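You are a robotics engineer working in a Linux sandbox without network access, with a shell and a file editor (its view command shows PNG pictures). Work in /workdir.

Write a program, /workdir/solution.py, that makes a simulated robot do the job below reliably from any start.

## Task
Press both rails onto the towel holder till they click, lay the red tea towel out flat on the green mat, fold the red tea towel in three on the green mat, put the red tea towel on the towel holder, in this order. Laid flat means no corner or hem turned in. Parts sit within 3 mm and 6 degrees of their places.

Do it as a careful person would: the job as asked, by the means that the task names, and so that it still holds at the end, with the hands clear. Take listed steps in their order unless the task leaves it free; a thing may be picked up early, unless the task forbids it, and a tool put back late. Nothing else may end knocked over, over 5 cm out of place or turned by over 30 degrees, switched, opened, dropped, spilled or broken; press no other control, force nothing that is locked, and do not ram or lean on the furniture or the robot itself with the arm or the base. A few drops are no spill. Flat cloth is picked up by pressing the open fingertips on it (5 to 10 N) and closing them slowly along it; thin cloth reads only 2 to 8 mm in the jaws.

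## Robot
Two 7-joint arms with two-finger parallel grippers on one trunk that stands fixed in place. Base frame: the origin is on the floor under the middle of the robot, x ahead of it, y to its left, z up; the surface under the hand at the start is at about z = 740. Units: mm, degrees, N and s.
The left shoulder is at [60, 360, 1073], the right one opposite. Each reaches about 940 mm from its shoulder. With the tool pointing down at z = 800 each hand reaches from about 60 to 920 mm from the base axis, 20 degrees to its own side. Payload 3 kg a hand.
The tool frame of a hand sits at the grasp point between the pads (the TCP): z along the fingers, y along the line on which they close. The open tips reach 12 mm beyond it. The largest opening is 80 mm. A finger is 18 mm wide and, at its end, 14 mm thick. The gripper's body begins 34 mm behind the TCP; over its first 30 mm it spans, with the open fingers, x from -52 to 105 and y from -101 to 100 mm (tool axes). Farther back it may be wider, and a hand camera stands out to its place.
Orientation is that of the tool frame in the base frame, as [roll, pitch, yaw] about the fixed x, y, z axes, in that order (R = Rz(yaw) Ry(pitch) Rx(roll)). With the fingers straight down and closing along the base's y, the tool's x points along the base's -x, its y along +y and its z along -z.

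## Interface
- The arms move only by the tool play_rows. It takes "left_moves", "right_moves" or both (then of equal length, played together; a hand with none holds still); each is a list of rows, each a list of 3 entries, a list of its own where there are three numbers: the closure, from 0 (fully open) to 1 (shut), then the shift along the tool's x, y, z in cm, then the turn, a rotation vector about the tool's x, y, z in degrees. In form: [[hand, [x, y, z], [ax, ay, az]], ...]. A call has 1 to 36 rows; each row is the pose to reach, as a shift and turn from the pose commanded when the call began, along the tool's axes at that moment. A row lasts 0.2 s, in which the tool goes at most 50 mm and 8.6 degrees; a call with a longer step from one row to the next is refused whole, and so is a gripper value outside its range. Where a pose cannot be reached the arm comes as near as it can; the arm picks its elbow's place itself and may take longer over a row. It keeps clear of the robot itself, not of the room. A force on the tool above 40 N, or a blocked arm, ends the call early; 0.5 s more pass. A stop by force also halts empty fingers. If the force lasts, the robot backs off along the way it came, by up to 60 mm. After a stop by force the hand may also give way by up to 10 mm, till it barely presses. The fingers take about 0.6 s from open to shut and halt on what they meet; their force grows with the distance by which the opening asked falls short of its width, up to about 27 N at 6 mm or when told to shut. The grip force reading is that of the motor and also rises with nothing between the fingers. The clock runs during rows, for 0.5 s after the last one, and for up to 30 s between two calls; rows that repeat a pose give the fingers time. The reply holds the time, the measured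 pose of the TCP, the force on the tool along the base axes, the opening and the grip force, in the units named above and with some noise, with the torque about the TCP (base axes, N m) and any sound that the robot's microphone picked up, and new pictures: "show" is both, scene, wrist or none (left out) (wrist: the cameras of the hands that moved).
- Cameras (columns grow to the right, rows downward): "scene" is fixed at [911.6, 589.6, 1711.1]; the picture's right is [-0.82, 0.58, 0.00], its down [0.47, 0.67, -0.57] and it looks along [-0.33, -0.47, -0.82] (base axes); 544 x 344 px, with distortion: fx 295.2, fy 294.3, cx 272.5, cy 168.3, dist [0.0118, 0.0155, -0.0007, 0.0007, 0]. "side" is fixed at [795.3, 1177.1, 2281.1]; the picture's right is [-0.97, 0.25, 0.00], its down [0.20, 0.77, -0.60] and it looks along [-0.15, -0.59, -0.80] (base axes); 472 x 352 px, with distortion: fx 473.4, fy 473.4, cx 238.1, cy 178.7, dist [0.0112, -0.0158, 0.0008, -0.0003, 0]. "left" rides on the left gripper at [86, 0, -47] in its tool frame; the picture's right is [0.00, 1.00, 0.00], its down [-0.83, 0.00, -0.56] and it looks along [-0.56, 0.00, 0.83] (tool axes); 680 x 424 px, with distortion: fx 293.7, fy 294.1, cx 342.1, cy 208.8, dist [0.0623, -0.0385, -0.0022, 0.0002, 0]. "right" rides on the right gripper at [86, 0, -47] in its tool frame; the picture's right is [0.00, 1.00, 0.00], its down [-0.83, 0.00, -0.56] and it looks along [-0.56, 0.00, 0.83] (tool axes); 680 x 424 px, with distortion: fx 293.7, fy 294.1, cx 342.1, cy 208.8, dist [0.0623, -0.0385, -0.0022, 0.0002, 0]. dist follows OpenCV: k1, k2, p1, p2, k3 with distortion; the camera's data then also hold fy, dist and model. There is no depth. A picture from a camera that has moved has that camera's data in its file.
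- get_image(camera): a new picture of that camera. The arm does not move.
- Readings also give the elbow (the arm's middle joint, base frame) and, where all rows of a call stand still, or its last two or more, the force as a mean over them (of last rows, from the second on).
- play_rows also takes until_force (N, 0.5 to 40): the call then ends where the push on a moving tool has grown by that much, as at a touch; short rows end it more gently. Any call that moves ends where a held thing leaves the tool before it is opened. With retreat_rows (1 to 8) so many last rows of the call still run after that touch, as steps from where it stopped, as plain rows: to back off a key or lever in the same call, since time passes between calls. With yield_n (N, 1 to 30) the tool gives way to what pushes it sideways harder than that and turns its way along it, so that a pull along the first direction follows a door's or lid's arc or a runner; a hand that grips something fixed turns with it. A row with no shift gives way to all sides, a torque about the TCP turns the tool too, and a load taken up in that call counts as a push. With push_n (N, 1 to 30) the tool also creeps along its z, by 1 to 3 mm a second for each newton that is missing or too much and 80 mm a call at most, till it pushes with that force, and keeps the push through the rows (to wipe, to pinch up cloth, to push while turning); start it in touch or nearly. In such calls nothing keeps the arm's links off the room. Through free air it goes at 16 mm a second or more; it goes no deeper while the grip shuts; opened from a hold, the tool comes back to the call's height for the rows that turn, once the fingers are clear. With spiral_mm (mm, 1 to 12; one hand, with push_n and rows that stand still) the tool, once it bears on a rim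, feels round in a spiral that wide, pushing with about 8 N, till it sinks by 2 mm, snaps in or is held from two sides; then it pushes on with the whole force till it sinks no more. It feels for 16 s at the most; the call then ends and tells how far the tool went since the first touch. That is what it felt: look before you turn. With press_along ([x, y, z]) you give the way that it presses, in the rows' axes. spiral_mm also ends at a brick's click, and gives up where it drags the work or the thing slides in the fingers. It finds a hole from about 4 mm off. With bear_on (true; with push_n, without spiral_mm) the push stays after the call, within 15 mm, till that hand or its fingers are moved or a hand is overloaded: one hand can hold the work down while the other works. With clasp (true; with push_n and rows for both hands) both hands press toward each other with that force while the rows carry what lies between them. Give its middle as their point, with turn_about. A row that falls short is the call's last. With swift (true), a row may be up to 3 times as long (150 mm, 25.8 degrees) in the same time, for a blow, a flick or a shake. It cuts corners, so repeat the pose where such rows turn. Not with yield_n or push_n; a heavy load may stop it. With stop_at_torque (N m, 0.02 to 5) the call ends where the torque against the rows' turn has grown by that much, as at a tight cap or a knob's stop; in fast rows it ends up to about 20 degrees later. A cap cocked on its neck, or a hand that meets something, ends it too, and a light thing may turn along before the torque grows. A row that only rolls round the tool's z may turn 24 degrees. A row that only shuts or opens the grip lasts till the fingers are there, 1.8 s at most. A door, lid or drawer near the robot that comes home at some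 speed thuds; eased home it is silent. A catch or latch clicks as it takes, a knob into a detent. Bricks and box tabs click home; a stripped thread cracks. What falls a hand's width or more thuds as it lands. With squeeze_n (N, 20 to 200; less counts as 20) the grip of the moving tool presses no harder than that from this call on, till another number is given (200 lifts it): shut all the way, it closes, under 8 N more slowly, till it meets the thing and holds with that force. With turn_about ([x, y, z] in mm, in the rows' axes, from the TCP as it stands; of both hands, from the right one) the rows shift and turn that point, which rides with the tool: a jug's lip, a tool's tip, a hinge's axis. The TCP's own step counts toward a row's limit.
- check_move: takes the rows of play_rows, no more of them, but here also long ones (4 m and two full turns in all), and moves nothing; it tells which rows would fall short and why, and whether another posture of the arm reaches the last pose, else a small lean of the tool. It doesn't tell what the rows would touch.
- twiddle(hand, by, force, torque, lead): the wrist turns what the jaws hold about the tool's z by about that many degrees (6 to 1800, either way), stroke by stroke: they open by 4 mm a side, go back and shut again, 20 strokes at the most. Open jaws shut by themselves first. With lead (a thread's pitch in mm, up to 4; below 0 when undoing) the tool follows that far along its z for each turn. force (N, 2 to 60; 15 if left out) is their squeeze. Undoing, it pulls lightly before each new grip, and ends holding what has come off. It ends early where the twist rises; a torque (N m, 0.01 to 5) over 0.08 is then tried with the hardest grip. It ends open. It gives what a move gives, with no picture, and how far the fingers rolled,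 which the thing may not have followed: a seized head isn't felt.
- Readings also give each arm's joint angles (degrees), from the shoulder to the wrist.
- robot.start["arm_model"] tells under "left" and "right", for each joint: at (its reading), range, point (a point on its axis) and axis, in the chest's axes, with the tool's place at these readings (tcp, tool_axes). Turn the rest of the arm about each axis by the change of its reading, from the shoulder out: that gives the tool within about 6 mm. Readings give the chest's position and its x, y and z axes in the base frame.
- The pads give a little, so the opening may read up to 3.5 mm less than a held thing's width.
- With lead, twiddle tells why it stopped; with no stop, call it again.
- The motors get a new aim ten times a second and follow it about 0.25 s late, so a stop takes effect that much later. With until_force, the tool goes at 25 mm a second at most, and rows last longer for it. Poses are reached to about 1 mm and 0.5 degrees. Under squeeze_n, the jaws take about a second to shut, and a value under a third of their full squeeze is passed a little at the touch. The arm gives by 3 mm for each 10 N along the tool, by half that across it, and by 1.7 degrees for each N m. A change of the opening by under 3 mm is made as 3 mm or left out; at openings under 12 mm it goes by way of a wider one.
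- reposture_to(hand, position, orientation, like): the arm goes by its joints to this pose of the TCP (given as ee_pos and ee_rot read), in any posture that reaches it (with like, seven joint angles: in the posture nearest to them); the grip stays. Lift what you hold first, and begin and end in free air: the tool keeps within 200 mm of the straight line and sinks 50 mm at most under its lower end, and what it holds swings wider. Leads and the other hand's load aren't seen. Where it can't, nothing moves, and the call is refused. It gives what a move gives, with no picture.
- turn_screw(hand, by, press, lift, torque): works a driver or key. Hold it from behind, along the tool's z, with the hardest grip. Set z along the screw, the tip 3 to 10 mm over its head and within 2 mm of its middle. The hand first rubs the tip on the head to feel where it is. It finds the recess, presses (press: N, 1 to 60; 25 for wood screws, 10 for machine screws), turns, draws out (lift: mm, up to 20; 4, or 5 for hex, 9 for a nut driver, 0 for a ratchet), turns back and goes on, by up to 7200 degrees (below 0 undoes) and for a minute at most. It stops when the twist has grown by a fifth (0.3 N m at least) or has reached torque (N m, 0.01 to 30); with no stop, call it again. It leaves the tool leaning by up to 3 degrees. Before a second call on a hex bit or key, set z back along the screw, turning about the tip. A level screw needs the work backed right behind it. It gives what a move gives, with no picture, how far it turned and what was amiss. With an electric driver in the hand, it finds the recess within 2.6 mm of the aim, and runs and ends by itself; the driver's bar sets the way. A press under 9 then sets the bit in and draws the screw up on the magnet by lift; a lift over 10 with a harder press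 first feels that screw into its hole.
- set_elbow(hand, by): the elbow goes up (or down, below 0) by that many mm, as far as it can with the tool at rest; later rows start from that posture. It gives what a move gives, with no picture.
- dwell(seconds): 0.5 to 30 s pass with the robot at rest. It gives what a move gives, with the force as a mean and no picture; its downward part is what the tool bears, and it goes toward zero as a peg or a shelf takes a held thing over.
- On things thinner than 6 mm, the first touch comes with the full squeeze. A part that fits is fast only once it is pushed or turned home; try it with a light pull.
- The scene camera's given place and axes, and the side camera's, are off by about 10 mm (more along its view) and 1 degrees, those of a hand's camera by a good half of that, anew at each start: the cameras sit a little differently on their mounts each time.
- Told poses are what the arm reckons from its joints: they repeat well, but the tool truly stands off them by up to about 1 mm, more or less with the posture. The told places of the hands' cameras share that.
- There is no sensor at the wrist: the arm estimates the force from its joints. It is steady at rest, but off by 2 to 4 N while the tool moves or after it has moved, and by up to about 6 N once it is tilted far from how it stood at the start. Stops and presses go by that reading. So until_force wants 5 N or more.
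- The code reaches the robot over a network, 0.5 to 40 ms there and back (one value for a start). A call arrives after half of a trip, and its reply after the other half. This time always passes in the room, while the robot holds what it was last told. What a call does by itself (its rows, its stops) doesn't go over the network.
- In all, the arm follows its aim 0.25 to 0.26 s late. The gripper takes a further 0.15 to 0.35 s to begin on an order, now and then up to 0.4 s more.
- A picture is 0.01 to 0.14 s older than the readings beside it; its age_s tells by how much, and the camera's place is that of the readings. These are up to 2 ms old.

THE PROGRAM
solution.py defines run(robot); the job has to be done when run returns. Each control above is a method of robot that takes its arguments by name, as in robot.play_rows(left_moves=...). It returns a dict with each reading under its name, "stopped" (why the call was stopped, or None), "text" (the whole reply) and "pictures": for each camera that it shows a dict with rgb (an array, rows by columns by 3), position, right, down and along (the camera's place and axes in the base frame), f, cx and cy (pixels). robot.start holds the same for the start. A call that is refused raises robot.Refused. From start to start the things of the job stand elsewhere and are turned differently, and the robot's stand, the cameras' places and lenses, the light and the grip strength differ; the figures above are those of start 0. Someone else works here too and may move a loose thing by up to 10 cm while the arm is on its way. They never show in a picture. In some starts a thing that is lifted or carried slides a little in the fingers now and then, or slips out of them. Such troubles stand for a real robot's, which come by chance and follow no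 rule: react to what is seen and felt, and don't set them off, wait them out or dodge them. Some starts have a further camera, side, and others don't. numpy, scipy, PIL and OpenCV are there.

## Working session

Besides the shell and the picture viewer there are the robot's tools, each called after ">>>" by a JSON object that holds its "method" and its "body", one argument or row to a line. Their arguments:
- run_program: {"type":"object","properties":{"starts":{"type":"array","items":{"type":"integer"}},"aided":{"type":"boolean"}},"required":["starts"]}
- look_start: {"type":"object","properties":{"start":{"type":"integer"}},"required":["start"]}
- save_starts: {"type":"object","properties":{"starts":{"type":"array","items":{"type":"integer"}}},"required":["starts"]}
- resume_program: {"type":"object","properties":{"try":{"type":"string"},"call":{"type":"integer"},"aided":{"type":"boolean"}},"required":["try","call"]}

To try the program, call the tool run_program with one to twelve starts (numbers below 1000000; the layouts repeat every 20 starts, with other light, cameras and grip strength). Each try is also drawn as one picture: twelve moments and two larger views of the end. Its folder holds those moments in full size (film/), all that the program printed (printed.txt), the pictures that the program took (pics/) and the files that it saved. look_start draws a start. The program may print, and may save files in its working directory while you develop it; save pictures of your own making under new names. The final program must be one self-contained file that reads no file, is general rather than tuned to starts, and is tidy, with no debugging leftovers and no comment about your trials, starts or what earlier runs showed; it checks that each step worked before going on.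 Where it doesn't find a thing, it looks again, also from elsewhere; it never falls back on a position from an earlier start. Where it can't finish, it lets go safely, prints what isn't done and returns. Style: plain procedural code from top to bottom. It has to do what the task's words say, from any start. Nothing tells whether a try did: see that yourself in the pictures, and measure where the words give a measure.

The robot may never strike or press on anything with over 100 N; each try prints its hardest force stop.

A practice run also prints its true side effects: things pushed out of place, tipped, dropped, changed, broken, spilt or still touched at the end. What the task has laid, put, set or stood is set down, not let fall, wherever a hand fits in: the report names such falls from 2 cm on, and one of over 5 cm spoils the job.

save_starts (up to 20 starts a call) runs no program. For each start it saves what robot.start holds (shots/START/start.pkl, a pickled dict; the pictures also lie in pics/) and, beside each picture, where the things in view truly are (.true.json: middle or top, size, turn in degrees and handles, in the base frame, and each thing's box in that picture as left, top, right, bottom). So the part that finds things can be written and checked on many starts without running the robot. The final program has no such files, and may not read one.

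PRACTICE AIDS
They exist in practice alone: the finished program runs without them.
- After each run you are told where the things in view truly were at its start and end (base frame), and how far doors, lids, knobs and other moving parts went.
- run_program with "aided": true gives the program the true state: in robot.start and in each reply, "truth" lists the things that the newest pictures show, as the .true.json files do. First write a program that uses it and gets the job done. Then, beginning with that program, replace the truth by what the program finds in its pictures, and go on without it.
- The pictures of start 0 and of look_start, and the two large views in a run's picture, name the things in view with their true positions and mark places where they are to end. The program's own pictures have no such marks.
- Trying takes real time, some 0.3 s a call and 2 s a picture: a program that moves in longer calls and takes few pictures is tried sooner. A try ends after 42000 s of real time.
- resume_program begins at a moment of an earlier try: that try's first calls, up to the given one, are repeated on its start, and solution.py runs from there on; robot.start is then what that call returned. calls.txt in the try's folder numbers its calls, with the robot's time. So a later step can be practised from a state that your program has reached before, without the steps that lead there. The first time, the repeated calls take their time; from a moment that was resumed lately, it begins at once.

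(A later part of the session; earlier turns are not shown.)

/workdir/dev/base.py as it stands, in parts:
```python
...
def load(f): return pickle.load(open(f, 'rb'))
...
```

```bash
cd /workdir; cat src/40_rails.py
```

```text
# ---------------------------------------------------------------- finding the workplace

def survey(robot):
    """Finds mat and holder, and learns from their edges how each hand's camera sits."""
    for x, spread_y in ((520, 280), (430, 200), (620, 330)):
        go(robot, left=viewpoint('left', (x, spread_y), 0, 480), right=viewpoint('right', (x, -spread_y), 0, 480))
        views = {hand: [photo(robot, hand)] for hand in HANDS}
        if all([learn_tints(views[hand][0]) for hand in HANDS]):
            mat, board = spot_mat([views[hand][0] for hand in HANDS]), spot_board(views['right'][0])
            if mat and board:
                break
    else:
        return False
    beside = mat['xy'] + [0, 190]
    for turn, height, left_yaw in ((0, 400, -85), (90, 330, 35)):
        go(robot, left=viewpoint('left', beside, left_yaw, 320),
           right=viewpoint('right', board['xy'], nearest_turn(board['yaw'] + turn, FROM_INSIDE), height))
        for hand in HANDS:
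            views[hand].append(photo(robot, hand))
    latest = spot_board(views['right'][-1])
    unmoved = latest and np.linalg.norm(latest['xy'] - board['xy']) < 22
    fit_boxes(views['right'], [mat, latest] if unmoved else [mat], (16, 8, 4), calibrate=True)
    fit_boxes(views['left'], [dict(mat)], (16, 8, 4), calibrate=True)
    state['mat'], state['board'], state['rails'] = mat, latest or board, []
    return True


def board_under(rails):
    """Where the board is if both rails stand in their places on it, since they hide its sides then."""
    if len(rails) != 2:
        return None
    yaw = (rails[0]['yaw'] + nearest_turn(rails[1]['yaw'], rails[0]['yaw'])) / 2
    apart = rails[0]['xy'] - rails[1]['xy']
    if abs(apart @ way(yaw)) > 8 or abs(np.linalg.norm(apart) - 2 * SEAT) > 9 or abs(yaw - rails[0]['yaw']) > 2:
        return None
    return dict(state['board'], xy=(rails[0]['xy'] + rails[1]['xy']) / 2, yaw=yaw)


def look_at_holder(robot):
    """Measures the board and the rails on or beside it anew; False if the board can't be seen from anywhere."""
    settled = 0
    for turn, height in ((90, 355), (90, 385), (0, 450), (90, 500), (90, 370)):
        known = state['board']
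        view = look(robot, 'right', known['xy'], nearest_turn(known['yaw'] + turn, FROM_INSIDE), height)
        rails = spot_rails(view, known['xy'])
        board = board_under(rails)
        if not board:
            board = spot_board(view)
            if not board:
                continue
            fit_boxes([view], [board], (8, 4))
        board['yaw'] = nearest_turn(board['yaw'], known['yaw'])
        state['board'] = board
        if np.linalg.norm(board['xy'] - known['xy']) < 20:
            state['rails'], settled = rails, settled + 1
            if len(rails) == 2 or settled == 3:
                break
    return settled > 0


# ---------------------------------------------------------------- the rails

def on_board(xy):
    """A place along and across the holder's axis."""
    board = state['board']
    return (xy - board['xy']) @ np.array([way(board['yaw']), way(board['yaw'] + 90)]).T


def surface(xy):
    return BOARD_TOP if np.all(np.abs(on_board(xy)) < np.array(BOARD[:2]) / 2) else TABLE


def stands(rail):
    """Whether the bar is as high as it is on its feet."""
    return rail['z'] > surface(rail['xy']) + FOOT - 1


def seat_of(rail):
    """1 or -1 for a rail that stands at one of its two places, else 0."""
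    along, across = on_board(rail['xy'])
    skew = nearest_turn(rail['yaw'] - state['board']['yaw'], 0)
    there = abs(along) < 12 and abs(abs(across) - SEAT) < 10 and abs(skew) < 6 and stands(rail)
    return int(np.sign(across)) if there else 0


def room_at_wall(xy, yaw):
    """The gap between the wall and the body of a gripper that stands there."""
    body = [xy[1] - x * way(yaw)[1] + y * way(yaw + 90)[1] for x, y in ((-52, 0), (105, 0), (0, -104), (0, 104))]
    return min(body) - state['mat']['xy'][1] + WALL


def take_bar(robot, hand, rail, offset, yaw, z):
    """Grips a rail's bar from above, `offset` from its middle toward `yaw`, unless it has been moved."""
    xy, axes = rail['xy'] + offset * way(yaw), down(yaw)
    if room_at_wall(xy, yaw) < 0 or not go(robot, **{hand: (at(xy, 885), axes, 44)}):
        return False
    again = dict(rail)
    fit_boxes([photo(robot, hand)], [again], (14, 6))
    shift = again['xy'] - rail['xy']
    if again['support'] < 0.2 or abs(shift @ way(yaw + 90)) > 6 or abs(shift @ way(yaw)) > 22:
        return False
    travel(robot, **{hand: [(at(xy, z + 28), axes)]})
    travel(robot, step=8, until_force=10, **{hand: [(at(xy, z), axes)]})
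    if pose(hand)[0][2] < z + 4:
        play(robot, {hand: [(at(xy, z), axes, 0)]})
        if 14 < gap(hand) < 22:
            return True
    let_go(robot, [hand], 44)
    return False


def set_down(robot, hand, lowest):
    """Lowers what the hand holds till it bears, and tells the height reached."""
    position, axes = pose(hand)
    travel(robot, step=4, until_force=6, **{hand: [(at(position, lowest), axes)]})
    return pose(hand)[0][2]


def press_home(robot, clicks, forces):
    """Pushes the held rail straight down till there have been more than that many clicks."""
    for force in forces:
        if state['clicks'] == clicks and gap('right') > 10:
            play(robot, {'right': [pose('right') + (0,)] * 7}, push_n=force)


def take_standing(robot, rail):
    yaw = nearest_turn(rail['yaw'], easy_yaw('right', rail['xy']))
    return take_bar(robot, 'right', rail, 0, yaw, SEATED - BOARD_TOP + surface(rail['xy']))


def mount_rail(robot, rail, side):
    """Sets a standing rail over one row of pegs, feels for them, and presses it home; True if it clicked."""
    board = state['board']
    if not take_standing(robot, rail):
        return False
    clicks = state['clicks']
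    start, axes = pose('right')
    seat = board['xy'] + side * SEAT * way(board['yaw'] + 90)
    seat_yaw = nearest_turn(board['yaw'], yaw_of(axes))
    height = SEATED + (36 if side * on_board(rail['xy'])[1] > 0 else 72)
    route = [(at(start, height), axes)]
    for along, across, turn in FEELING:
        xy, axes = seat + along * way(seat_yaw) + across * way(seat_yaw + 90), down(seat_yaw + turn)
        if travel(robot, step=25, rest=1, right=route + [(at(xy, height), axes)]) and gap('right') > 10:
            height = set_down(robot, 'right', SEATED - 18)
            sunk = height < SEATED + 6
            press_home(robot, clicks, (22, 30, 30) if sunk else (22,))
            if sunk or state['clicks'] > clicks:
                break
        if gap('right') < 10:
            break
        height = pose('right')[0][2] + 9
        route = [(at(pose('right')[0], height), axes)]
    else:
        beside = seat - side * 50 * way(board['yaw'] + 90)
        travel(robot, step=20, right=[(at(seat, height + 20), axes), (at(beside, height + 20), axes)])
        set_down(robot, 'right', SEATED - 18)
    let_go(robot, ['right'], 44)
    return state['clicks'] > clicks


def stand_up(robot, rail):
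    """Passes a rail that lies on its side to the left hand, which takes it from behind and stands it on the mat."""
    feet = heading(rail['feet'])
    yaw = nearest_turn(feet + 90, easy_yaw('right', rail['xy']))
    offset = -95 * np.sign(way(yaw) @ way(feet + 90))
    if not take_bar(robot, 'right', rail, offset, yaw, max(rail['z'], surface(rail['xy']) + 14)):
        return
    middle = np.array([min(state['mat']['xy'][0], 520) + 40, state['mat']['xy'][1] + 40, 860])
    tip = Rotation.from_euler('y', 30, degrees=True).as_matrix()
    giving = middle + [0, -95, 0], tip @ down(nearest_turn(yaw - feet, 0, 360))
    taking = Rotation.from_euler('y', -60, degrees=True).as_matrix() @ down(-90)
    grip = middle + [0, 95, 0]
    position, axes = pose('right')
    travel(robot, step=30, right=[(at(position, 845), axes), giving])
    if gap('right') > 10:
        travel(robot, left=[(grip - 110 * taking[:, 2] + [0, 90, 30], taking, 60), (grip - 60 * taking[:, 2], taking)])
        travel(robot, step=10, until_force=10, left=[(grip + 2 * taking[:, 2], taking)])
        play(robot, {'left': [pose('left') + (0,)]})
    if gap('right') > 10 and not 14 < gap('left') < 22:
        play(robot, {'left': [pose('left') + (60,)]})
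        travel(robot, left=[(grip - 80 * taking[:, 2], taking), parked('left')])
        travel(robot, step=30, right=[(at(position, 845), axes), (position + [0, 0, 10], axes)])
        set_down(robot, 'right', position[2] - 3)
        let_go(robot, ['right'], 44)
        return
    play(robot, {'right': [pose('right') + (60,)]})
    travel(robot, right=[(giving[0] - 70 * giving[1][:, 2], giving[1]), parked('right')])
    if gap('left') > 10:
        standing = TABLE + FOOT + BAR[2] / 2
        travel(robot, step=30, left=[(at(grip, 850), down(-90)), (at(grip, standing + 12), down(-90))])
        set_down(robot, 'left', standing - 10)
        let_go(robot, ['left'], 50)


def holder_reach():
    """How far the rails and the board stand out from the holder's middle along y."""
    extent = np.abs([way(state['board']['yaw'])[1], way(state['board']['yaw'] + 90)[1]])
    return extent @ [BAR[0] / 2, SEAT + BAR[1] / 2], extent @ BOARD[:2] / 2


def diagonals():
    """From the holder's middle to the two feet of one rail."""
    yaw = state['board']['yaw']
    return np.array([along * FEET * way(yaw) + SEAT * way(yaw + 90) for along in (1, -1)])


def pull_plan(shift):
    """Of the two pulls along diagonals that add up to a shift, the handier one: start, way to the foot, pull, tool axes."""
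    board, plans = state['board'], []
    for diagonal, share in zip(diagonals(), np.linalg.solve(diagonals().T, shift)):
        normal, pull = board['yaw'] + 90 * np.sign(share), share * diagonal
        start = board['xy'] + np.sign(share) * diagonal - 31 * way(normal)
        on_table = board['xy'][0] + pull[0] - state['mat']['xy'][0] + FRONT - 120
        for yaw, pitch in ((normal, -20), (normal + 180, 20)):
            room = min(min(room_at_wall(xy, yaw), spare_reach('right', at(xy, BOARD_TOP + 18), down(yaw, pitch)),
                           148 - abs(nearest_turn(yaw - easy_yaw('right', xy), 0, 360))) for xy in (start, start + pull))
            plans.append(((np.linalg.norm(pull) > 10, min(room, on_table)), (start, way(normal), pull, down(yaw, pitch))))
    return max(plans, key=lambda item: item[0])[1]


def slide_holder(robot, xy):
    """Draws the holder over the table by the foot of a rail, low down where that doesn't prise it off; True once seen at xy.

    It follows the foot without turning if the pull runs along the line from its middle.
    """
    state.setdefault('home', state['board']['xy'])
    for _ in range(6):
        board = state['board']
        if np.linalg.norm(xy - board['xy']) < 18 or state['popped']:
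            break
        start, outward, pull, axes = pull_plan(xy - board['xy'])
        mounted = np.sign(outward @ way(board['yaw'] + 90)) in [seat_of(rail) for rail in state['rails']]
        start, foot = (at(start + along * outward, BOARD_TOP + 18) for along in (0, 12))
        if go_alone(robot, 'right', (at(start, 835), axes, 12 if mounted else 5)):
            travel(robot, step=8, until_force=8, right=[(start, axes)])
        if np.linalg.norm(pose('right')[0] - start) < 4:
            travel(robot, step=6, until_force=14, right=[(foot, axes), (foot + at(pull + 6 * unit(pull), 0), axes)])
            board['xy'] = board['xy'] + (pose('right')[0] - foot)[:2]
        position = pose('right')[0] - at(12 * outward, 0)
        travel(robot, step=20, right=[(position, axes), (at(position, 850), axes)])
        if not look_at_holder(robot):
            return False
    return np.linalg.norm(xy - state['board']['xy']) < 35


def slid_to(y):
    """A place for the holder at that y, along a diagonal as far as the table and the reach allow."""
    x, diagonal = state['board']['xy'][0], max(diagonals(), key=lambda line: abs(line[1]))
    drifted = x + (y - state['board']['xy'][1]) * diagonal[0] / diagonal[1]
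    return np.array([np.clip(drifted, min(x, state['mat']['xy'][0] - 50), max(x, 720)), y])


def draw_from_wall(robot, rail, distance):
    """Makes room beside a rail that has fallen by the wall, and slides it out to where it can be gripped."""
    if surface(rail['xy']) == TABLE:
        slide_holder(robot, slid_to(max(state['board']['xy'][1], state['mat']['xy'][1] - WALL + 430)))
    if room_at_wall(rail['xy'], -90) > -8:
        press_and_slide(robot, at(rail['xy'], surface(rail['xy']) + BAR[2] + 13), down(-90, -12), distance * way(90), 14, 6)


def look_for_rails(robot):
    """Both rails, on the holder or, failing that, with one of them on the mat or by the wall."""
    if look_at_holder(robot) and len(state['rails']) == 2:
        return state['rails']
    rails = []
    board, mat = state['board']['xy'], state['mat']['xy']
    for xy, yaw, height in ((board, 0, 400), (mat, 0, 400), (np.array([board[0], mat[1] - WALL + 160]), -60, 330)):
        for rail in spot_rails(look(robot, 'right', xy, yaw, height), xy) if len(rails) < 2 else []:
            if all(np.linalg.norm(rail['xy'] - other['xy']) > 15 for other in rails):
                rails.append(rail)
    return rails


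def mount_rails(robot):
    """Clicks both rails on, also if they slip or fall on the way or have popped off again; True when both are on."""
    clicked = state['clicked']
    for _ in range(14):
        rails = look_for_rails(robot)
        seats = [seat_of(rail) for rail in rails]
        if len(rails) == 2:
            clicked &= set(seats)
        if state['popped']:
            state['popped'] = False
            for rail, seat in zip(rails, seats):
                if seat in clicked and take_standing(robot, rail):
                    press_home(robot, state['clicks'], (22, 30))
                    let_go(robot, ['right'], 44)
            continue
        if len(clicked) == 2:
            return True
        waiting = [(rail, seat) for rail, seat in zip(rails, seats) if seat not in clicked]
        if not waiting:
            continue
        rail, seat = max(waiting, key=lambda item: (stands(item[0]), item[1] != 0))
        room = min(room_at_wall(rail['xy'] + along * way(rail['yaw']), nearest_turn(rail['yaw'], easy_yaw('right', rail['xy'])))
                   for along in (-95, 95))
        if not stands(rail) and room < 0:
            draw_from_wall(robot, rail, 25 - room)
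        elif not stands(rail):
            stand_up(robot, rail)
        else:
            others = [on_board(other['xy'])[1] for other in rails if other is not rail]
            side = seat or -sum(seats) or (1 if on_board(rail['xy'])[1] > np.mean(others or [0]) else -1)
            if mount_rail(robot, rail, side):
                clicked.add(side)
    return False


def move_holder(robot, xy):
    """Slides the holder to a place and sees to it that its rails are still on."""
    for _ in range(4):
        if state['popped'] and not mount_rails(robot):
            break
        arrived = slide_holder(robot, xy)
        if not state['popped']:
            return arrived
    return False


def clear_place():
    """Where the holder leaves the hands and the towel room on the mat."""
    middle = state['mat']['xy'][1]
    rails, plate = holder_reach()
    y = max(min(middle - 335 - rails, middle - 265 - plate), middle - WALL + 24 + plate)
    return slid_to(min(y, state['board']['xy'][1]))
```

```bash
cd /workdir; cat > dev/neat.py <<'E'
import glob,re,sys,pickle,numpy as np
def dev(f,n):
    d=pickle.load(open(f.replace('log.txt','v%02d.pkl'%n),'rb')); t=[x for x in d['truth'] if x['name']=='red tea towel'][0]
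    C=np.array(t['own_corners']); R=np.array(t['corners'])[:,:2]
    a=(C[1]-C[0]+C[2]-C[3])[:2]; a/=np.linalg.norm(a); b=np.array([-a[1],a[0]]); b*=np.sign(b@(C[3]-C[0]+C[2]-C[1])[:2])
    L=(C[:,:2]-np.array(t['centre'][:2]))@np.array([a,b]).T
    return 'open %.2f top %2d  '%(t['lies_open'],t['top_z']-C[:,2].min())+' '.join('(%4d,%4d)'%tuple(p) for p in L)
for r in sys.argv[1:]:
  for f in sorted(glob.glob('/workdir/runs/%s*/log.txt'%r)):
    n=None; want=None
    for l in open(f):
        m=re.search(r'photo v(\d+)',l)
        if m: n=int(m.group(1))
        if '< fold_towel True' in l: want='fold '
        if '< carry_stack' in l: want='carry'
        if '> scoop' in l: pass
        if '< look_at_towel' in l and want: print(f.split('/')[-2][9:].rjust(3),want,n,dev(f,n)); want=None
E
python3 dev/neat.py 054 055
```

```text
 80 fold  37 open 0.43 top 12  (-133, -46) ( 132, -46) ( 135,  97) (-135,  96)
 81 fold  22 open 0.35 top 17  (-136, -65) ( 131, -73) ( 134,  67) (-137,  58)
 81 carry 26 open 0.31 top 30  (-103, -68) ( 121, -51) ( 133,  42) (-125,  59)
 82 fold  31 open 0.36 top 20  (-138, -76) ( 133, -83) ( 135,  76) (-133,  70)
 82 carry 36 open 0.33 top 35  (-120, -87) (  63, -73) ( 132,  45) ( -78,  60)
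 89 fold  36 open 0.35 top 13  (-138, -70) ( 135, -72) ( 135,  74) (-129,  72)
 89 carry 40 open 0.32 top 24  (-135, -58) ( 134, -69) ( 127,  75) (-130,  64)
 89 carry 42 open 0.31 top 33  (-109, -63) ( 123, -74) ( 133,  67) (-129,  56)
 93 fold  26 open 0.36 top 19  (-142, -72) ( 124, -76) ( 143,  67) (-108,  62)
 93 carry 30 open 0.31 top 35  (-134, -70) ( 124, -59) ( 125,  48) ( -98,  59)
101 fold  35 open 0.36 top 17  (-130, -73) ( 131, -74) ( 142,  70) (-126,  70)
101 carry 47 open 0.32 top 41  ( -76, -60) ( 121, -60) ( 140,  61) (-111,  61)
103 fold  32 open 0.35 top  9  (-136, -72) ( 132, -73) ( 140,  72) (-133,  72)
103 carry 36 open 0.32 top 27  (-138, -20) ( 123, -48) ( 135,  78) (-127,  50)
104 fold  28 open 0.39 top 21  (-134, -81) ( 135, -77) ( 125,  71) (-141,  75)
104 carry 31 open 0.35 top 32  (-127, -81) ( 139, -61) ( 122,  55) (-142,  74)
104 carry 33 open 0.32 top 37  (-126, -81) ( 139, -55) (  86,  47) (-104,  73)
105 fold  31 open 0.36 top 20  (-134, -81) ( 135, -66) ( 144,  60) (-129,  75)
105 carry 35 open 0.32 top 30  ( -79, -60) ( 124, -59) ( 135,  57) (-122,  58)
107 fold  23 open 0.35 top 21  (-135, -75) ( 135, -70) ( 133,  71) (-132,  77)
107 carry 27 open 0.32 top 33  (-133, -68) ( 124, -69) ( 117,  66) (-122,  65)
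111 fold  24 open 0.36 top 19  (-136, -76) ( 129, -75) ( 139,  76) (-135,  77)
111 carry 28 open 0.32 top 32  (-139, -64) ( 125, -53) ( 114,  58) (-125,  68)
112 fold  38 open 0.38 top 21  (-118, -84) ( 146, -77) ( 126,  58) (-147,  65)
112 carry 42 open 0.33 top 26  (-128, -65) ( 135, -68) ( 127,  60) (-138,  57)
115 fold  66 open 0.36 top 19  (-133, -74) ( 141, -69) ( 140,  69) (-128,  74)
116 fold  33 open 0.35 top 25  (-131, -75) ( 132, -72) ( 135,  73) (-132,  75)
116 carry 37 open 0.32 top 38  (-121, -65) ( 129, -77) ( 130,  75) ( -85,  64)
117 fold  24 open 0.35 top 14  (-136, -73) ( 138, -71) ( 137,  74) (-137,  76)
117 carry 28 open 0.32 top 30  (-131, -63) ( 139, -57) ( 112,  71) (-125,  77)
118 fold  29 open 0.33 top 13  (-137, -68) ( 136, -76) ( 135,  71) (-114,  62)
118 carry 33 open 0.30 top 47  (-128, -45) ( 129, -76) ( 124,  51) (-114,  20)
```

```bash
cd /workdir; grep -n "pull_plan\|slide_holder\|move_holder\|! call\|heard" runs/055_start101/log.txt | awk -F: '$1<75 || $1>235' | cut -c1-260; python3 - <<'E'
import glob,re,pickle,numpy as np
for f in sorted(glob.glob('/workdir/runs/05[045]*/log.txt')):
    out=[]
    for p in sorted(glob.glob(f.replace('log.txt','v*.pkl'))):
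        d=pickle.load(open(p,'rb'))
        for t in d['truth'] or []:
            if t['name']=='towel holder' and 'centre' in t:
                k=tuple(np.round(t['centre'][:2]).astype(int).tolist())+(round([v for kk,v in t.items() if 'turn' in kk or 'yaw' in kk][0]),)
                if not out or max(abs(a-b) for a,b in zip(k,out[-1]))>3: out.append(k)
    print(f.split('/')[-2],out)
E
```

```text
17:  26.4   85     ! call 18 {'until_force': 6} r [706.1, -124.8, 789.0] F[2.5, -1.0, 0.9] w17.9 miss 20 stopped in row 11 (right hand): the force on the tool changed by as much as was asked; the []
18:  28.3   95     ! call 19 {'push_n': 22} r [706.3, -124.7, 787.6] F[-9.2, -4.3, 21.1] w17.9 miss 1  ['heard: snap']
27:  46.8  152     ! call 30 {'until_force': 6} r [581.4, -281.5, 788.4] F[0.0, -0.4, 1.3] w17.9 miss 19 stopped in row 11 (right hand): the force on the tool changed by as much as was asked; the []
28:  48.8  160     ! call 31 {'push_n': 22} r [581.0, -281.2, 787.2] F[-7.2, -2.1, 21.9] w17.9 miss 1  ['heard: snap']
33:  55.2  178   > move_holder ([631.6, -387.1])
34:  55.2  178     > slide_holder ([631.6, -387.1])
35:  55.2  178       > pull_plan ()
36:  55.2  178       < pull_plan ([655.3, -299.8] [-0.6, -0.8] [-12.5, -184.9] <a>) w 13.7 14.1
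41:  74.3  236       > pull_plan ()
42:  74.3  236       < pull_plan ([720.6, -368.3] [0.7, 0.7] [12.3, 2.4] <a>) w 13.7 14.1
46:  85.0  270       > pull_plan ()
47:  85.0  270       < pull_plan ([643.9, -461.7] [-0.7, -0.7] [-2.7, -22.7] <a>) w 13.7 14.1
51:  96.2  305     < slide_holder True w 13.7 14.1
52:  96.2  305   < move_holder True w 13.7 14.1
66: 108.5  365         ! call 62 {'push_n': 8} l [518.4, 533.6, 755.9] F[-2.8, -4.8, 7.8] w4.6 miss 1  []
74: 135.5  611         ! call 70 {'push_n': 8} r [554.3, 123.5, 753.8] F[1.6, -1.5, 7.7] w2.7 miss 3  []
244: 431.3 3065     > move_holder ([642.4, -231.1])
245: 431.3 3065       > slide_holder ([642.4, -231.1])
246: 431.3 3065         > pull_plan ()
247: 431.3 3065         < pull_plan ([630.5, -289.9] [0.7, 0.7] [25.0, 160.1] <a>) w 14.1 13.7
248: 445.3 3135         ! call 193 {'until_force': 14} r [664.2, -114.4, 771.9] F[-0.5, -4.2, 0.3] w11.0 miss 1  ['heard: pop']
254: 454.0 3169       < slide_holder False w 14.1 14.1
261: 466.5 3221       ! call 208 {'push_n': 22} r [590.9, -333.3, 787.0] F[-7.0, -2.8, 21.9] w17.9 miss 0  []
262: 468.4 3232       ! call 209 {'push_n': 30} r [590.9, -333.3, 787.0] F[-9.7, -3.5, 31.0] w17.9 miss 0  []
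266: 483.2 3287       ! call 217 {'push_n': 22} r [755.2, -218.8, 785.7] F[-12.9, -4.1, 21.9] w17.9 miss 1  ['heard: snap']
270: 489.6 3304       > slide_holder ([642.4, -231.1])
271: 489.6 3304         > pull_plan ()
272: 489.6 3304         < pull_plan ([690.6, -178.3] [0.8, 0.6] [16.2, 43.8] <a>) w 14.1 14.1
276: 501.9 3343         > pull_plan ()
277: 501.9 3343         < pull_plan ([597.1, -205.0] [-0.8, -0.5] [-47.9, 2.2] <a>) w 14.1 14.1
281: 514.1 3386       < slide_holder True w 14.1 14.1
282: 514.1 3386     < move_holder True w 14.1 14.1
290: 524.9 3467         ! call 238 {'push_n': 10} r [588.6, 12.2, 754.5] F[2.2, -3.1, 10.2] w6.5 miss 3  []
050_start61 [(644, -203, -129), (622, -382, -133)]
050_start63 [(451, -245, -96), (543, -413, -99)]
050_start65 [(527, -388, 176), (675, -507, 178), (522, -405, -178), (568, -432, -176), (475, -501, -180)]
050_start67 [(583, -304, 60), (590, -402, 58)]
050_start68 [(601, -382, 84), (700, -564, 81)]
050_start71 [(456, -450, -21), (514, -537, -19), (448, -447, -17)]
050_start72 [(562, -341, 146), (581, -378, 149)]
050_start74 [(693, -396, -107), (668, -416, -105), (723, -573, -108)]
050_start75 [(449, -415, 86), (474, -459, 84), (453, -414, 81)]
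050_start76 [(446, -514, 88), (470, -553, 87), (445, -509, 84), (472, -560, 83)]
050_start77 [(548, -468, -172), (453, -553, -175)]
050_start78 [(449, -381, -29), (501, -483, -26)]
054_start80 [(476, -335, 130), (474, -339, 131), (489, -439, 134)]
054_start81 [(644, -203, -129), (630, -391, -132), (650, -221, -134)]
054_start82 [(544, -363, 1), (634, -421, 3), (524, -509, 1), (642, -424, -1), (548, -360, 2), (640, -416, 5), (627, -408, 6), (515, -505, 4)]
054_start83 [(451, -245, -96), (540, -415, -99)]
054_start84 [(503, -437, 73), (545, -570, 70)]
054_start86 [(618, -375, 7), (717, -426, 9), (703, -421, 10), (569, -556, 8)]
054_start88 [(601, -382, 84), (705, -564, 81)]
054_start89 [(501, -381, 109), (465, -546, 116), (449, -534, 114), (444, -567, 116), (472, -584, 115), (509, -380, 118)]
054_start90 [(537, -440, -147), (516, -483, -150)]
054_start93 [(524, -316, -15), (634, -434, -11), (517, -316, -8)]
054_start94 [(693, -397, -107), (670, -416, -105), (724, -570, -108)]
054_start99 [(687, -463, -62), (687, -500, -58)]
055_start101 [(644, -203, -129), (622, -371, -134), (638, -365, -132), (633, -389, -134), (642, -391, -137), (673, -276, -145), (693, -229, -148), (642, -227, -146)]
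055_start103 [(451, -245, -96), (542, -414, -100), (459, -233, -102)]
055_start104 [(503, -437, 73), (545, -571, 70), (507, -426, 67)]
055_start105 [(527, -388, 176), (666, -491, -179), (517, -391, -176)]
055_start107 [(583, -304, 60), (592, -400, 58), (593, -301, 55)]
055_start109 [(500, -381, 109), (440, -571, 111)]
055_start111 [(456, -450, -21), (516, -538, -19), (450, -448, -16)]
055_start112 [(562, -341, 146), (579, -382, 148), (558, -338, 151)]
055_start115 [(449, -415, 86), (474, -460, 84)]
055_start116 [(446, -514, 88), (471, -555, 87), (446, -510, 84)]
055_start117 [(548, -468, -172), (455, -553, -175), (556, -469, -177)]
055_start118 [(449, -380, -29), (496, -482, -28), (438, -378, -25)]
```

```bash
cd /workdir; cat src/30_vision.py
```

```text
# ---------------------------------------------------------------- pictures

def camera(view, correction=None):
    """Place and axes of a hand camera, with the error of its mount taken out."""
    error = state['mount'][view['hand']] if correction is None else correction
    axes = np.array([view['right'], view['down'], view['along']], float)
    return view['position'] + error[:3] @ axes, Rotation.from_rotvec(error[3:], degrees=True).as_matrix() @ axes


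def project(view, points, correction=None):
    place, axes = camera(view, correction)
    q = (np.reshape(points, (-1, 3)) - place) @ axes.T
    depth = np.maximum(q[:, 2], 0.5 * np.hypot(q[:, 0], q[:, 1]) + 1e-6)
    x, y = q[:, 0] / depth, q[:, 1] / depth
    k1, k2, p1, p2, k3 = view['dist']
    r2 = np.minimum(x * x + y * y, 2.2)
    stretch = 1 + k1 * r2 + k2 * r2 ** 2 + k3 * r2 ** 3
    u = view['f'] * (x * stretch + 2 * p1 * x * y + p2 * (r2 + 2 * x * x)) + view['cx']
    v = view['fy'] * (y * stretch + p1 * (r2 + 2 * y * y) + 2 * p2 * x * y) + view['cy']
    return np.c_[u, v]


def sample(image, pixels):
    pixels = np.asarray(pixels, np.float32)
    return cv2.remap(image, pixels[..., 0], pixels[..., 1], cv2.INTER_LINEAR,
                     borderMode=cv2.BORDER_CONSTANT, borderValue=(np.nan,) * 3)


def make_view(picture, hand, position, axes, width):
    """Adds `tint`, a green-against-magenta index that shade leaves alone, blank where the fingers show."""
    view = dict(picture, hand=hand)
    view.setdefault('fy', view['f'])
    view.setdefault('dist', np.zeros(5))
    logs = np.log(cv2.GaussianBlur(np.asarray(view['rgb'], np.float32), (0, 0), 0.7) + 4)
    hidden = np.zeros(logs.shape[:2], np.uint8)
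    for side in (1, -1):
        finger = np.array([[x, side * (width / 2 + y), z] for x in (-10, 10) for y, z in
                           ((-1, 12), (15, 12), (-1, -36), (30, -36))])
        hull = cv2.convexHull(project(view, position + finger @ axes.T).astype(np.int32))
        cv2.fillConvexPoly(hidden, hull, 1)
    logs[cv2.dilate(hidden, np.ones((25, 25))) > 0] = np.nan
    view['logs'] = logs
    view['tint'] = 2 * logs[..., 1] - logs[..., 0] - logs[..., 2]
    return view


def plan_grid(low, high, step):
    xs, ys = np.arange(low[0], high[0], step), np.arange(low[1], high[1], step)
    return np.stack(np.meshgrid(xs, ys, indexing='ij'), -1)


def plan(view, layer, grid, z):
    """A layer of the picture as seen from straight above, true for what lies at height z."""
    points = np.concatenate([grid, np.full(grid.shape[:2] + (1,), z)], -1)
    return sample(view[layer], project(view, points).reshape(grid.shape))


def smooth(image):
    return cv2.GaussianBlur(image, (3, 3), 0)


def disc(size):
    return cv2.getStructuringElement(cv2.MORPH_ELLIPSE, (size, size))


def blobs(mask, least):
    """Masks of the connected patches of at least that many cells, the largest first."""
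    count, labels, stats, _ = cv2.connectedComponentsWithStats(mask.astype(np.uint8))
    order = sorted(range(1, count), key=lambda k: -stats[k, 4])
    return [labels == k for k in order if stats[k, 4] >= least]


def learn_tints(view):
    """Notes the tints of table and mat, which set the scale for this camera."""
    tint = plan(view, 'tint', plan_grid((330, -500), (780, 500), 5), TABLE)
    tint = tint[np.isfinite(tint)]
    green = np.median(tint[tint > np.percentile(tint, 95) - 0.15])
    wood = tint[np.abs(tint - (green - 0.37)) < 0.08]
    if len(wood) < 0.1 * len(tint):
        return False
    state['tints'][view['hand']] = np.median(wood), green
    return True


def levels(view, grid, z):
    """Tint from above on the scale of table 0 and mat 1: the board is 0.3, a rail -0.6, the towel -2."""
    wood, green = state['tints'][view['hand']]
    return (plan(view, 'tint', grid, z) - wood) / (green - wood)


# ---------------------------------------------------------------- rigid things

def make_box(xy, z, yaw, size, edge, swell):
    """`edge` is 1 where the tint falls on leaving the thing, -1 where it rises, 0 where it may do either.

    `swell` is by how many pixels blur makes the thing look larger than it is.
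    """
    return {'xy': np.array(xy, float), 'z': z, 'yaw': yaw, 'size': np.array(size), 'edge': edge, 'swell': swell}


def box_points(box, local):
    turn = np.array([way(box['yaw']), way(box['yaw'] + 90)])
    return np.c_[box['xy'] + local[:, :2] @ turn, box['z'] + local[:, 2]]


def find_edges(view, box, reach):
    """Points of the box's outline, the pixels where the picture has an edge near them, and its normals."""
    corners = np.array([[a, b, c] for a in (-.5, .5) for b in (-.5, .5) for c in (-.5, .5)]) * box['size']
    place, _ = camera(view)
    rays = box_points(box, corners) - place
    ring = corners[cv2.convexHull((1000 * rays[:, :2] / rays[:, 2:]).astype(np.float32), returnPoints=False)[:, 0]]
    local, onward = [], []
    for a, b in zip(ring, np.roll(ring, -1, 0)):
        length = np.linalg.norm(b - a)
        if length > 10 and abs(b[2] - a[2]) < 1:
            for s in np.linspace(5, length - 5, max(int(length / 7), 5)):
                local.append(a + (b - a) * s / length)
                onward.append((b - a) / length)
    local, onward = np.array(local), np.array(onward)
    pixels = project(view, box_points(box, local))
    along = project(view, box_points(box, local + onward)) - pixels
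    along /= np.maximum(np.linalg.norm(along, axis=1, keepdims=True), 1e-9)
    normals = along[:, ::-1] * [1, -1]
    inward = project(view, box_points(box, 0.98 * local)) - pixels
    normals *= -np.sign(np.sum(normals * inward, 1, keepdims=True))
    steps = np.arange(-reach - 2, reach + 2.1, 0.5)
    profile = np.mean([sample(view['tint'], (pixels + k * along)[:, None] + steps[None, :, None] * normals[:, None])
                       for k in (-2, -1, 0, 1, 2)], 0)
    fall = profile[:, :-6] - profile[:, 6:]
    fall = np.nan_to_num(fall * box['edge'] if box['edge'] else np.abs(fall))
    best = np.clip(fall.argmax(1), 1, fall.shape[1] - 2)
    rows = np.arange(len(best))
    before, peak, after = (fall[rows, best + k] for k in (-1, 0, 1))
    offset = steps[3:-3][best] + 0.25 * (before - after) / np.minimum(before - 2 * peak + after, -1e-6)
    wood, green = state['tints'][view['hand']]
    good = np.isfinite(profile).all(1) & (peak >= np.maximum(before, after))
    good &= peak > (0.22 if box['edge'] else 0.07) * (green - wood)
    if box['edge'] >= 0:
        good &= np.nan_to_num(profile).min(1) > wood - 0.3 * (green - wood)
    return local[good], (pixels + offset[:, None] * normals)[good], normals[good]


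def fit_boxes(views, boxes, reaches, calibrate=False, free_height=False):
    """Moves the boxes, and the camera's mount if asked, till their outlines meet the edges in the views."""
    hand = views[0]['hand']
    for reach in reaches:
        seen = [(view, k) + find_edges(view, box, reach) for view in views for k, box in enumerate(boxes)]
        mount = state['mount'][hand]

        def moved(x, k):
            box, change = boxes[k], x[6 + 5 * k:]
            return dict(box, xy=box['xy'] + change[:2], yaw=box['yaw'] + change[2],
                        z=box['z'] + change[3] * free_height, swell=box['swell'] + change[4] * free_height)

        def misses(x, view, k, local, pixels, normals):
            box = moved(x, k)
            shown = project(view, box_points(box, local), mount + x[:6] * calibrate)
            return np.sum((shown - pixels) * normals, 1) + box['swell']

        def residuals(x):
            priors = [(mount + x[:6]) * calibrate / [5, 5, 5, 0.6, 0.6, 0.6], x * 0.01]
            return np.concatenate([misses(x, *s) for s in seen] + priors)

        x = least_squares(residuals, np.zeros(6 + 5 * len(boxes)), loss='cauchy', f_scale=max(reach / 6, 0.7),
                          max_nfev=25).x
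        support = [sum(int(np.sum(np.abs(misses(x, *s)) < 1.5)) for s in seen if s[1] == k) for k in range(len(boxes))]
        fitted = [moved(x, k) for k in range(len(boxes))]
        for box, new, count in zip(boxes, fitted, support):
            box.update(new, support=count * 7 / (2 * len(views) * (box['size'][0] + box['size'][1])))
        state['mount'][hand] = mount + x[:6] * calibrate


def best_rectangle(image, contrast, grid, size, yaws):
    """Share of its rim that shows, place and yaw of the rectangle at whose rim the image falls off most evenly."""
    step = grid[1, 0, 0] - grid[0, 0, 0]
    slope = np.nan_to_num(2 * np.array(np.gradient(image)))
    slope = (slope / np.maximum(np.hypot(*slope), contrast)).astype(np.float32)
    half = int(np.hypot(size[0], size[1]) / 2 / step) + 2
    cells = plan_grid((-half, -half), (half + 1, half + 1), 1) * step
    best = (-np.inf, None, None)
    for yaw in yaws:
        along, across = cells @ way(yaw), cells @ way(yaw + 90)
        past_end, past_side = np.abs(along) - size[0] / 2, np.abs(across) - size[1] / 2
        rim = np.abs(np.maximum(past_end, past_side)) < step
        outward = np.where((past_end > past_side)[..., None], np.sign(along)[..., None] * way(yaw),
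                           np.sign(across)[..., None] * way(yaw + 90))
        score = -sum(cv2.filter2D(slope[k], -1, outward[..., k] * rim / rim.sum(), borderType=cv2.BORDER_CONSTANT)
                     for k in (0, 1))
        cell = np.unravel_index(score.argmax(), score.shape)
        if score[cell] > best[0]:
            best = (score[cell], grid[cell], yaw)
    return best


def spot_mat(views):
    grid = plan_grid((150, -650), (950, 650), 6)
    green = np.fmax.reduce([np.clip(levels(view, grid, TABLE), 0.45, 0.8) for view in views])
    score, xy, yaw = best_rectangle(smooth(green), 0.15, grid, MAT, np.arange(-20, 21, 2.0))
    return make_box(xy, TABLE, yaw, MAT, 1, -0.5) if score > 0.3 else None


def spot_board(view):
    grid = plan_grid((150, -900), (1000, 350), 4)
    level = levels(view, grid, BOARD_TOP)
    rails, green = (cv2.dilate(mask.astype(np.uint8), disc(3)) > 0 for mask in (level < -0.3, level > 0.65))
    level[green], level[rails] = 0, np.nan
    score, xy, yaw = best_rectangle(np.maximum(smooth(level), 0), 0.08, grid, BOARD, np.arange(0, 180, 3.0))
    return make_box(xy, BOARD_TOP - BOARD[2] / 2, yaw, BOARD, 0, 0.6) if score > 0.33 else None


def spot_rails(view, around):
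    """The rails' bars near a place; `feet` is the way to which a bar that lies on its side has its feet."""
    grid = plan_grid(around - 330, around + 330, 1.5)
    level = levels(view, grid, BAR_HEIGHT)
    cloth = cv2.dilate(cv2.morphologyEx((level < RED).astype(np.uint8), cv2.MORPH_CLOSE, disc(11)), disc(5))
    dark = cv2.morphologyEx(((level < -0.28) & (cloth == 0)).astype(np.uint8), cv2.MORPH_OPEN, disc(5))
    rails = []
    for blob in blobs(dark, 800):
        points = grid[cv2.morphologyEx(blob.astype(np.uint8), cv2.MORPH_OPEN, disc(7)) > 0]
        if not 600 < len(points) < 4200:
            continue
        axis = np.linalg.eigh(np.cov(points.T))[1][:, 1]
        side = np.array([-axis[1], axis[0]])
        along, across = points @ axis, points @ side
        xy = axis * (along.min() + along.max()) / 2 + side * np.median(across)
        past_ends = xy + np.outer([-1, 1], axis) * (np.ptp(along) / 2 + 7)
        if not 160 < np.ptp(along) < 250 or np.ptp(across) > 70 or np.isnan(levels(view, past_ends[None], BAR_HEIGHT)).any():
            continue
        place, _ = camera(view)
        scale = (BAR[0] + 2.5) / np.ptp(along)
        rough = make_box(place[:2] + (xy - place[:2]) * scale, place[2] + (BAR_HEIGHT - place[2]) * scale,
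                         heading(axis), BAR, -1, -0.7)
        rough['feet'] = side * np.sign(across.mean() - np.median(across))
        fine = dict(rough)
        fit_boxes([view], [fine], (6, 3), free_height=True)
        agreed = fine['support'] > 0.7 and np.linalg.norm(fine['xy'] - rough['xy']) < 5 and abs(fine['z'] - rough['z']) < 13
        rail = dict(fine, z=(fine['z'] + rough['z']) / 2) if agreed else rough
        if TABLE - 5 < rail['z'] < BAR_HEIGHT + 25:
            rails.append(rail)
    return rails
```

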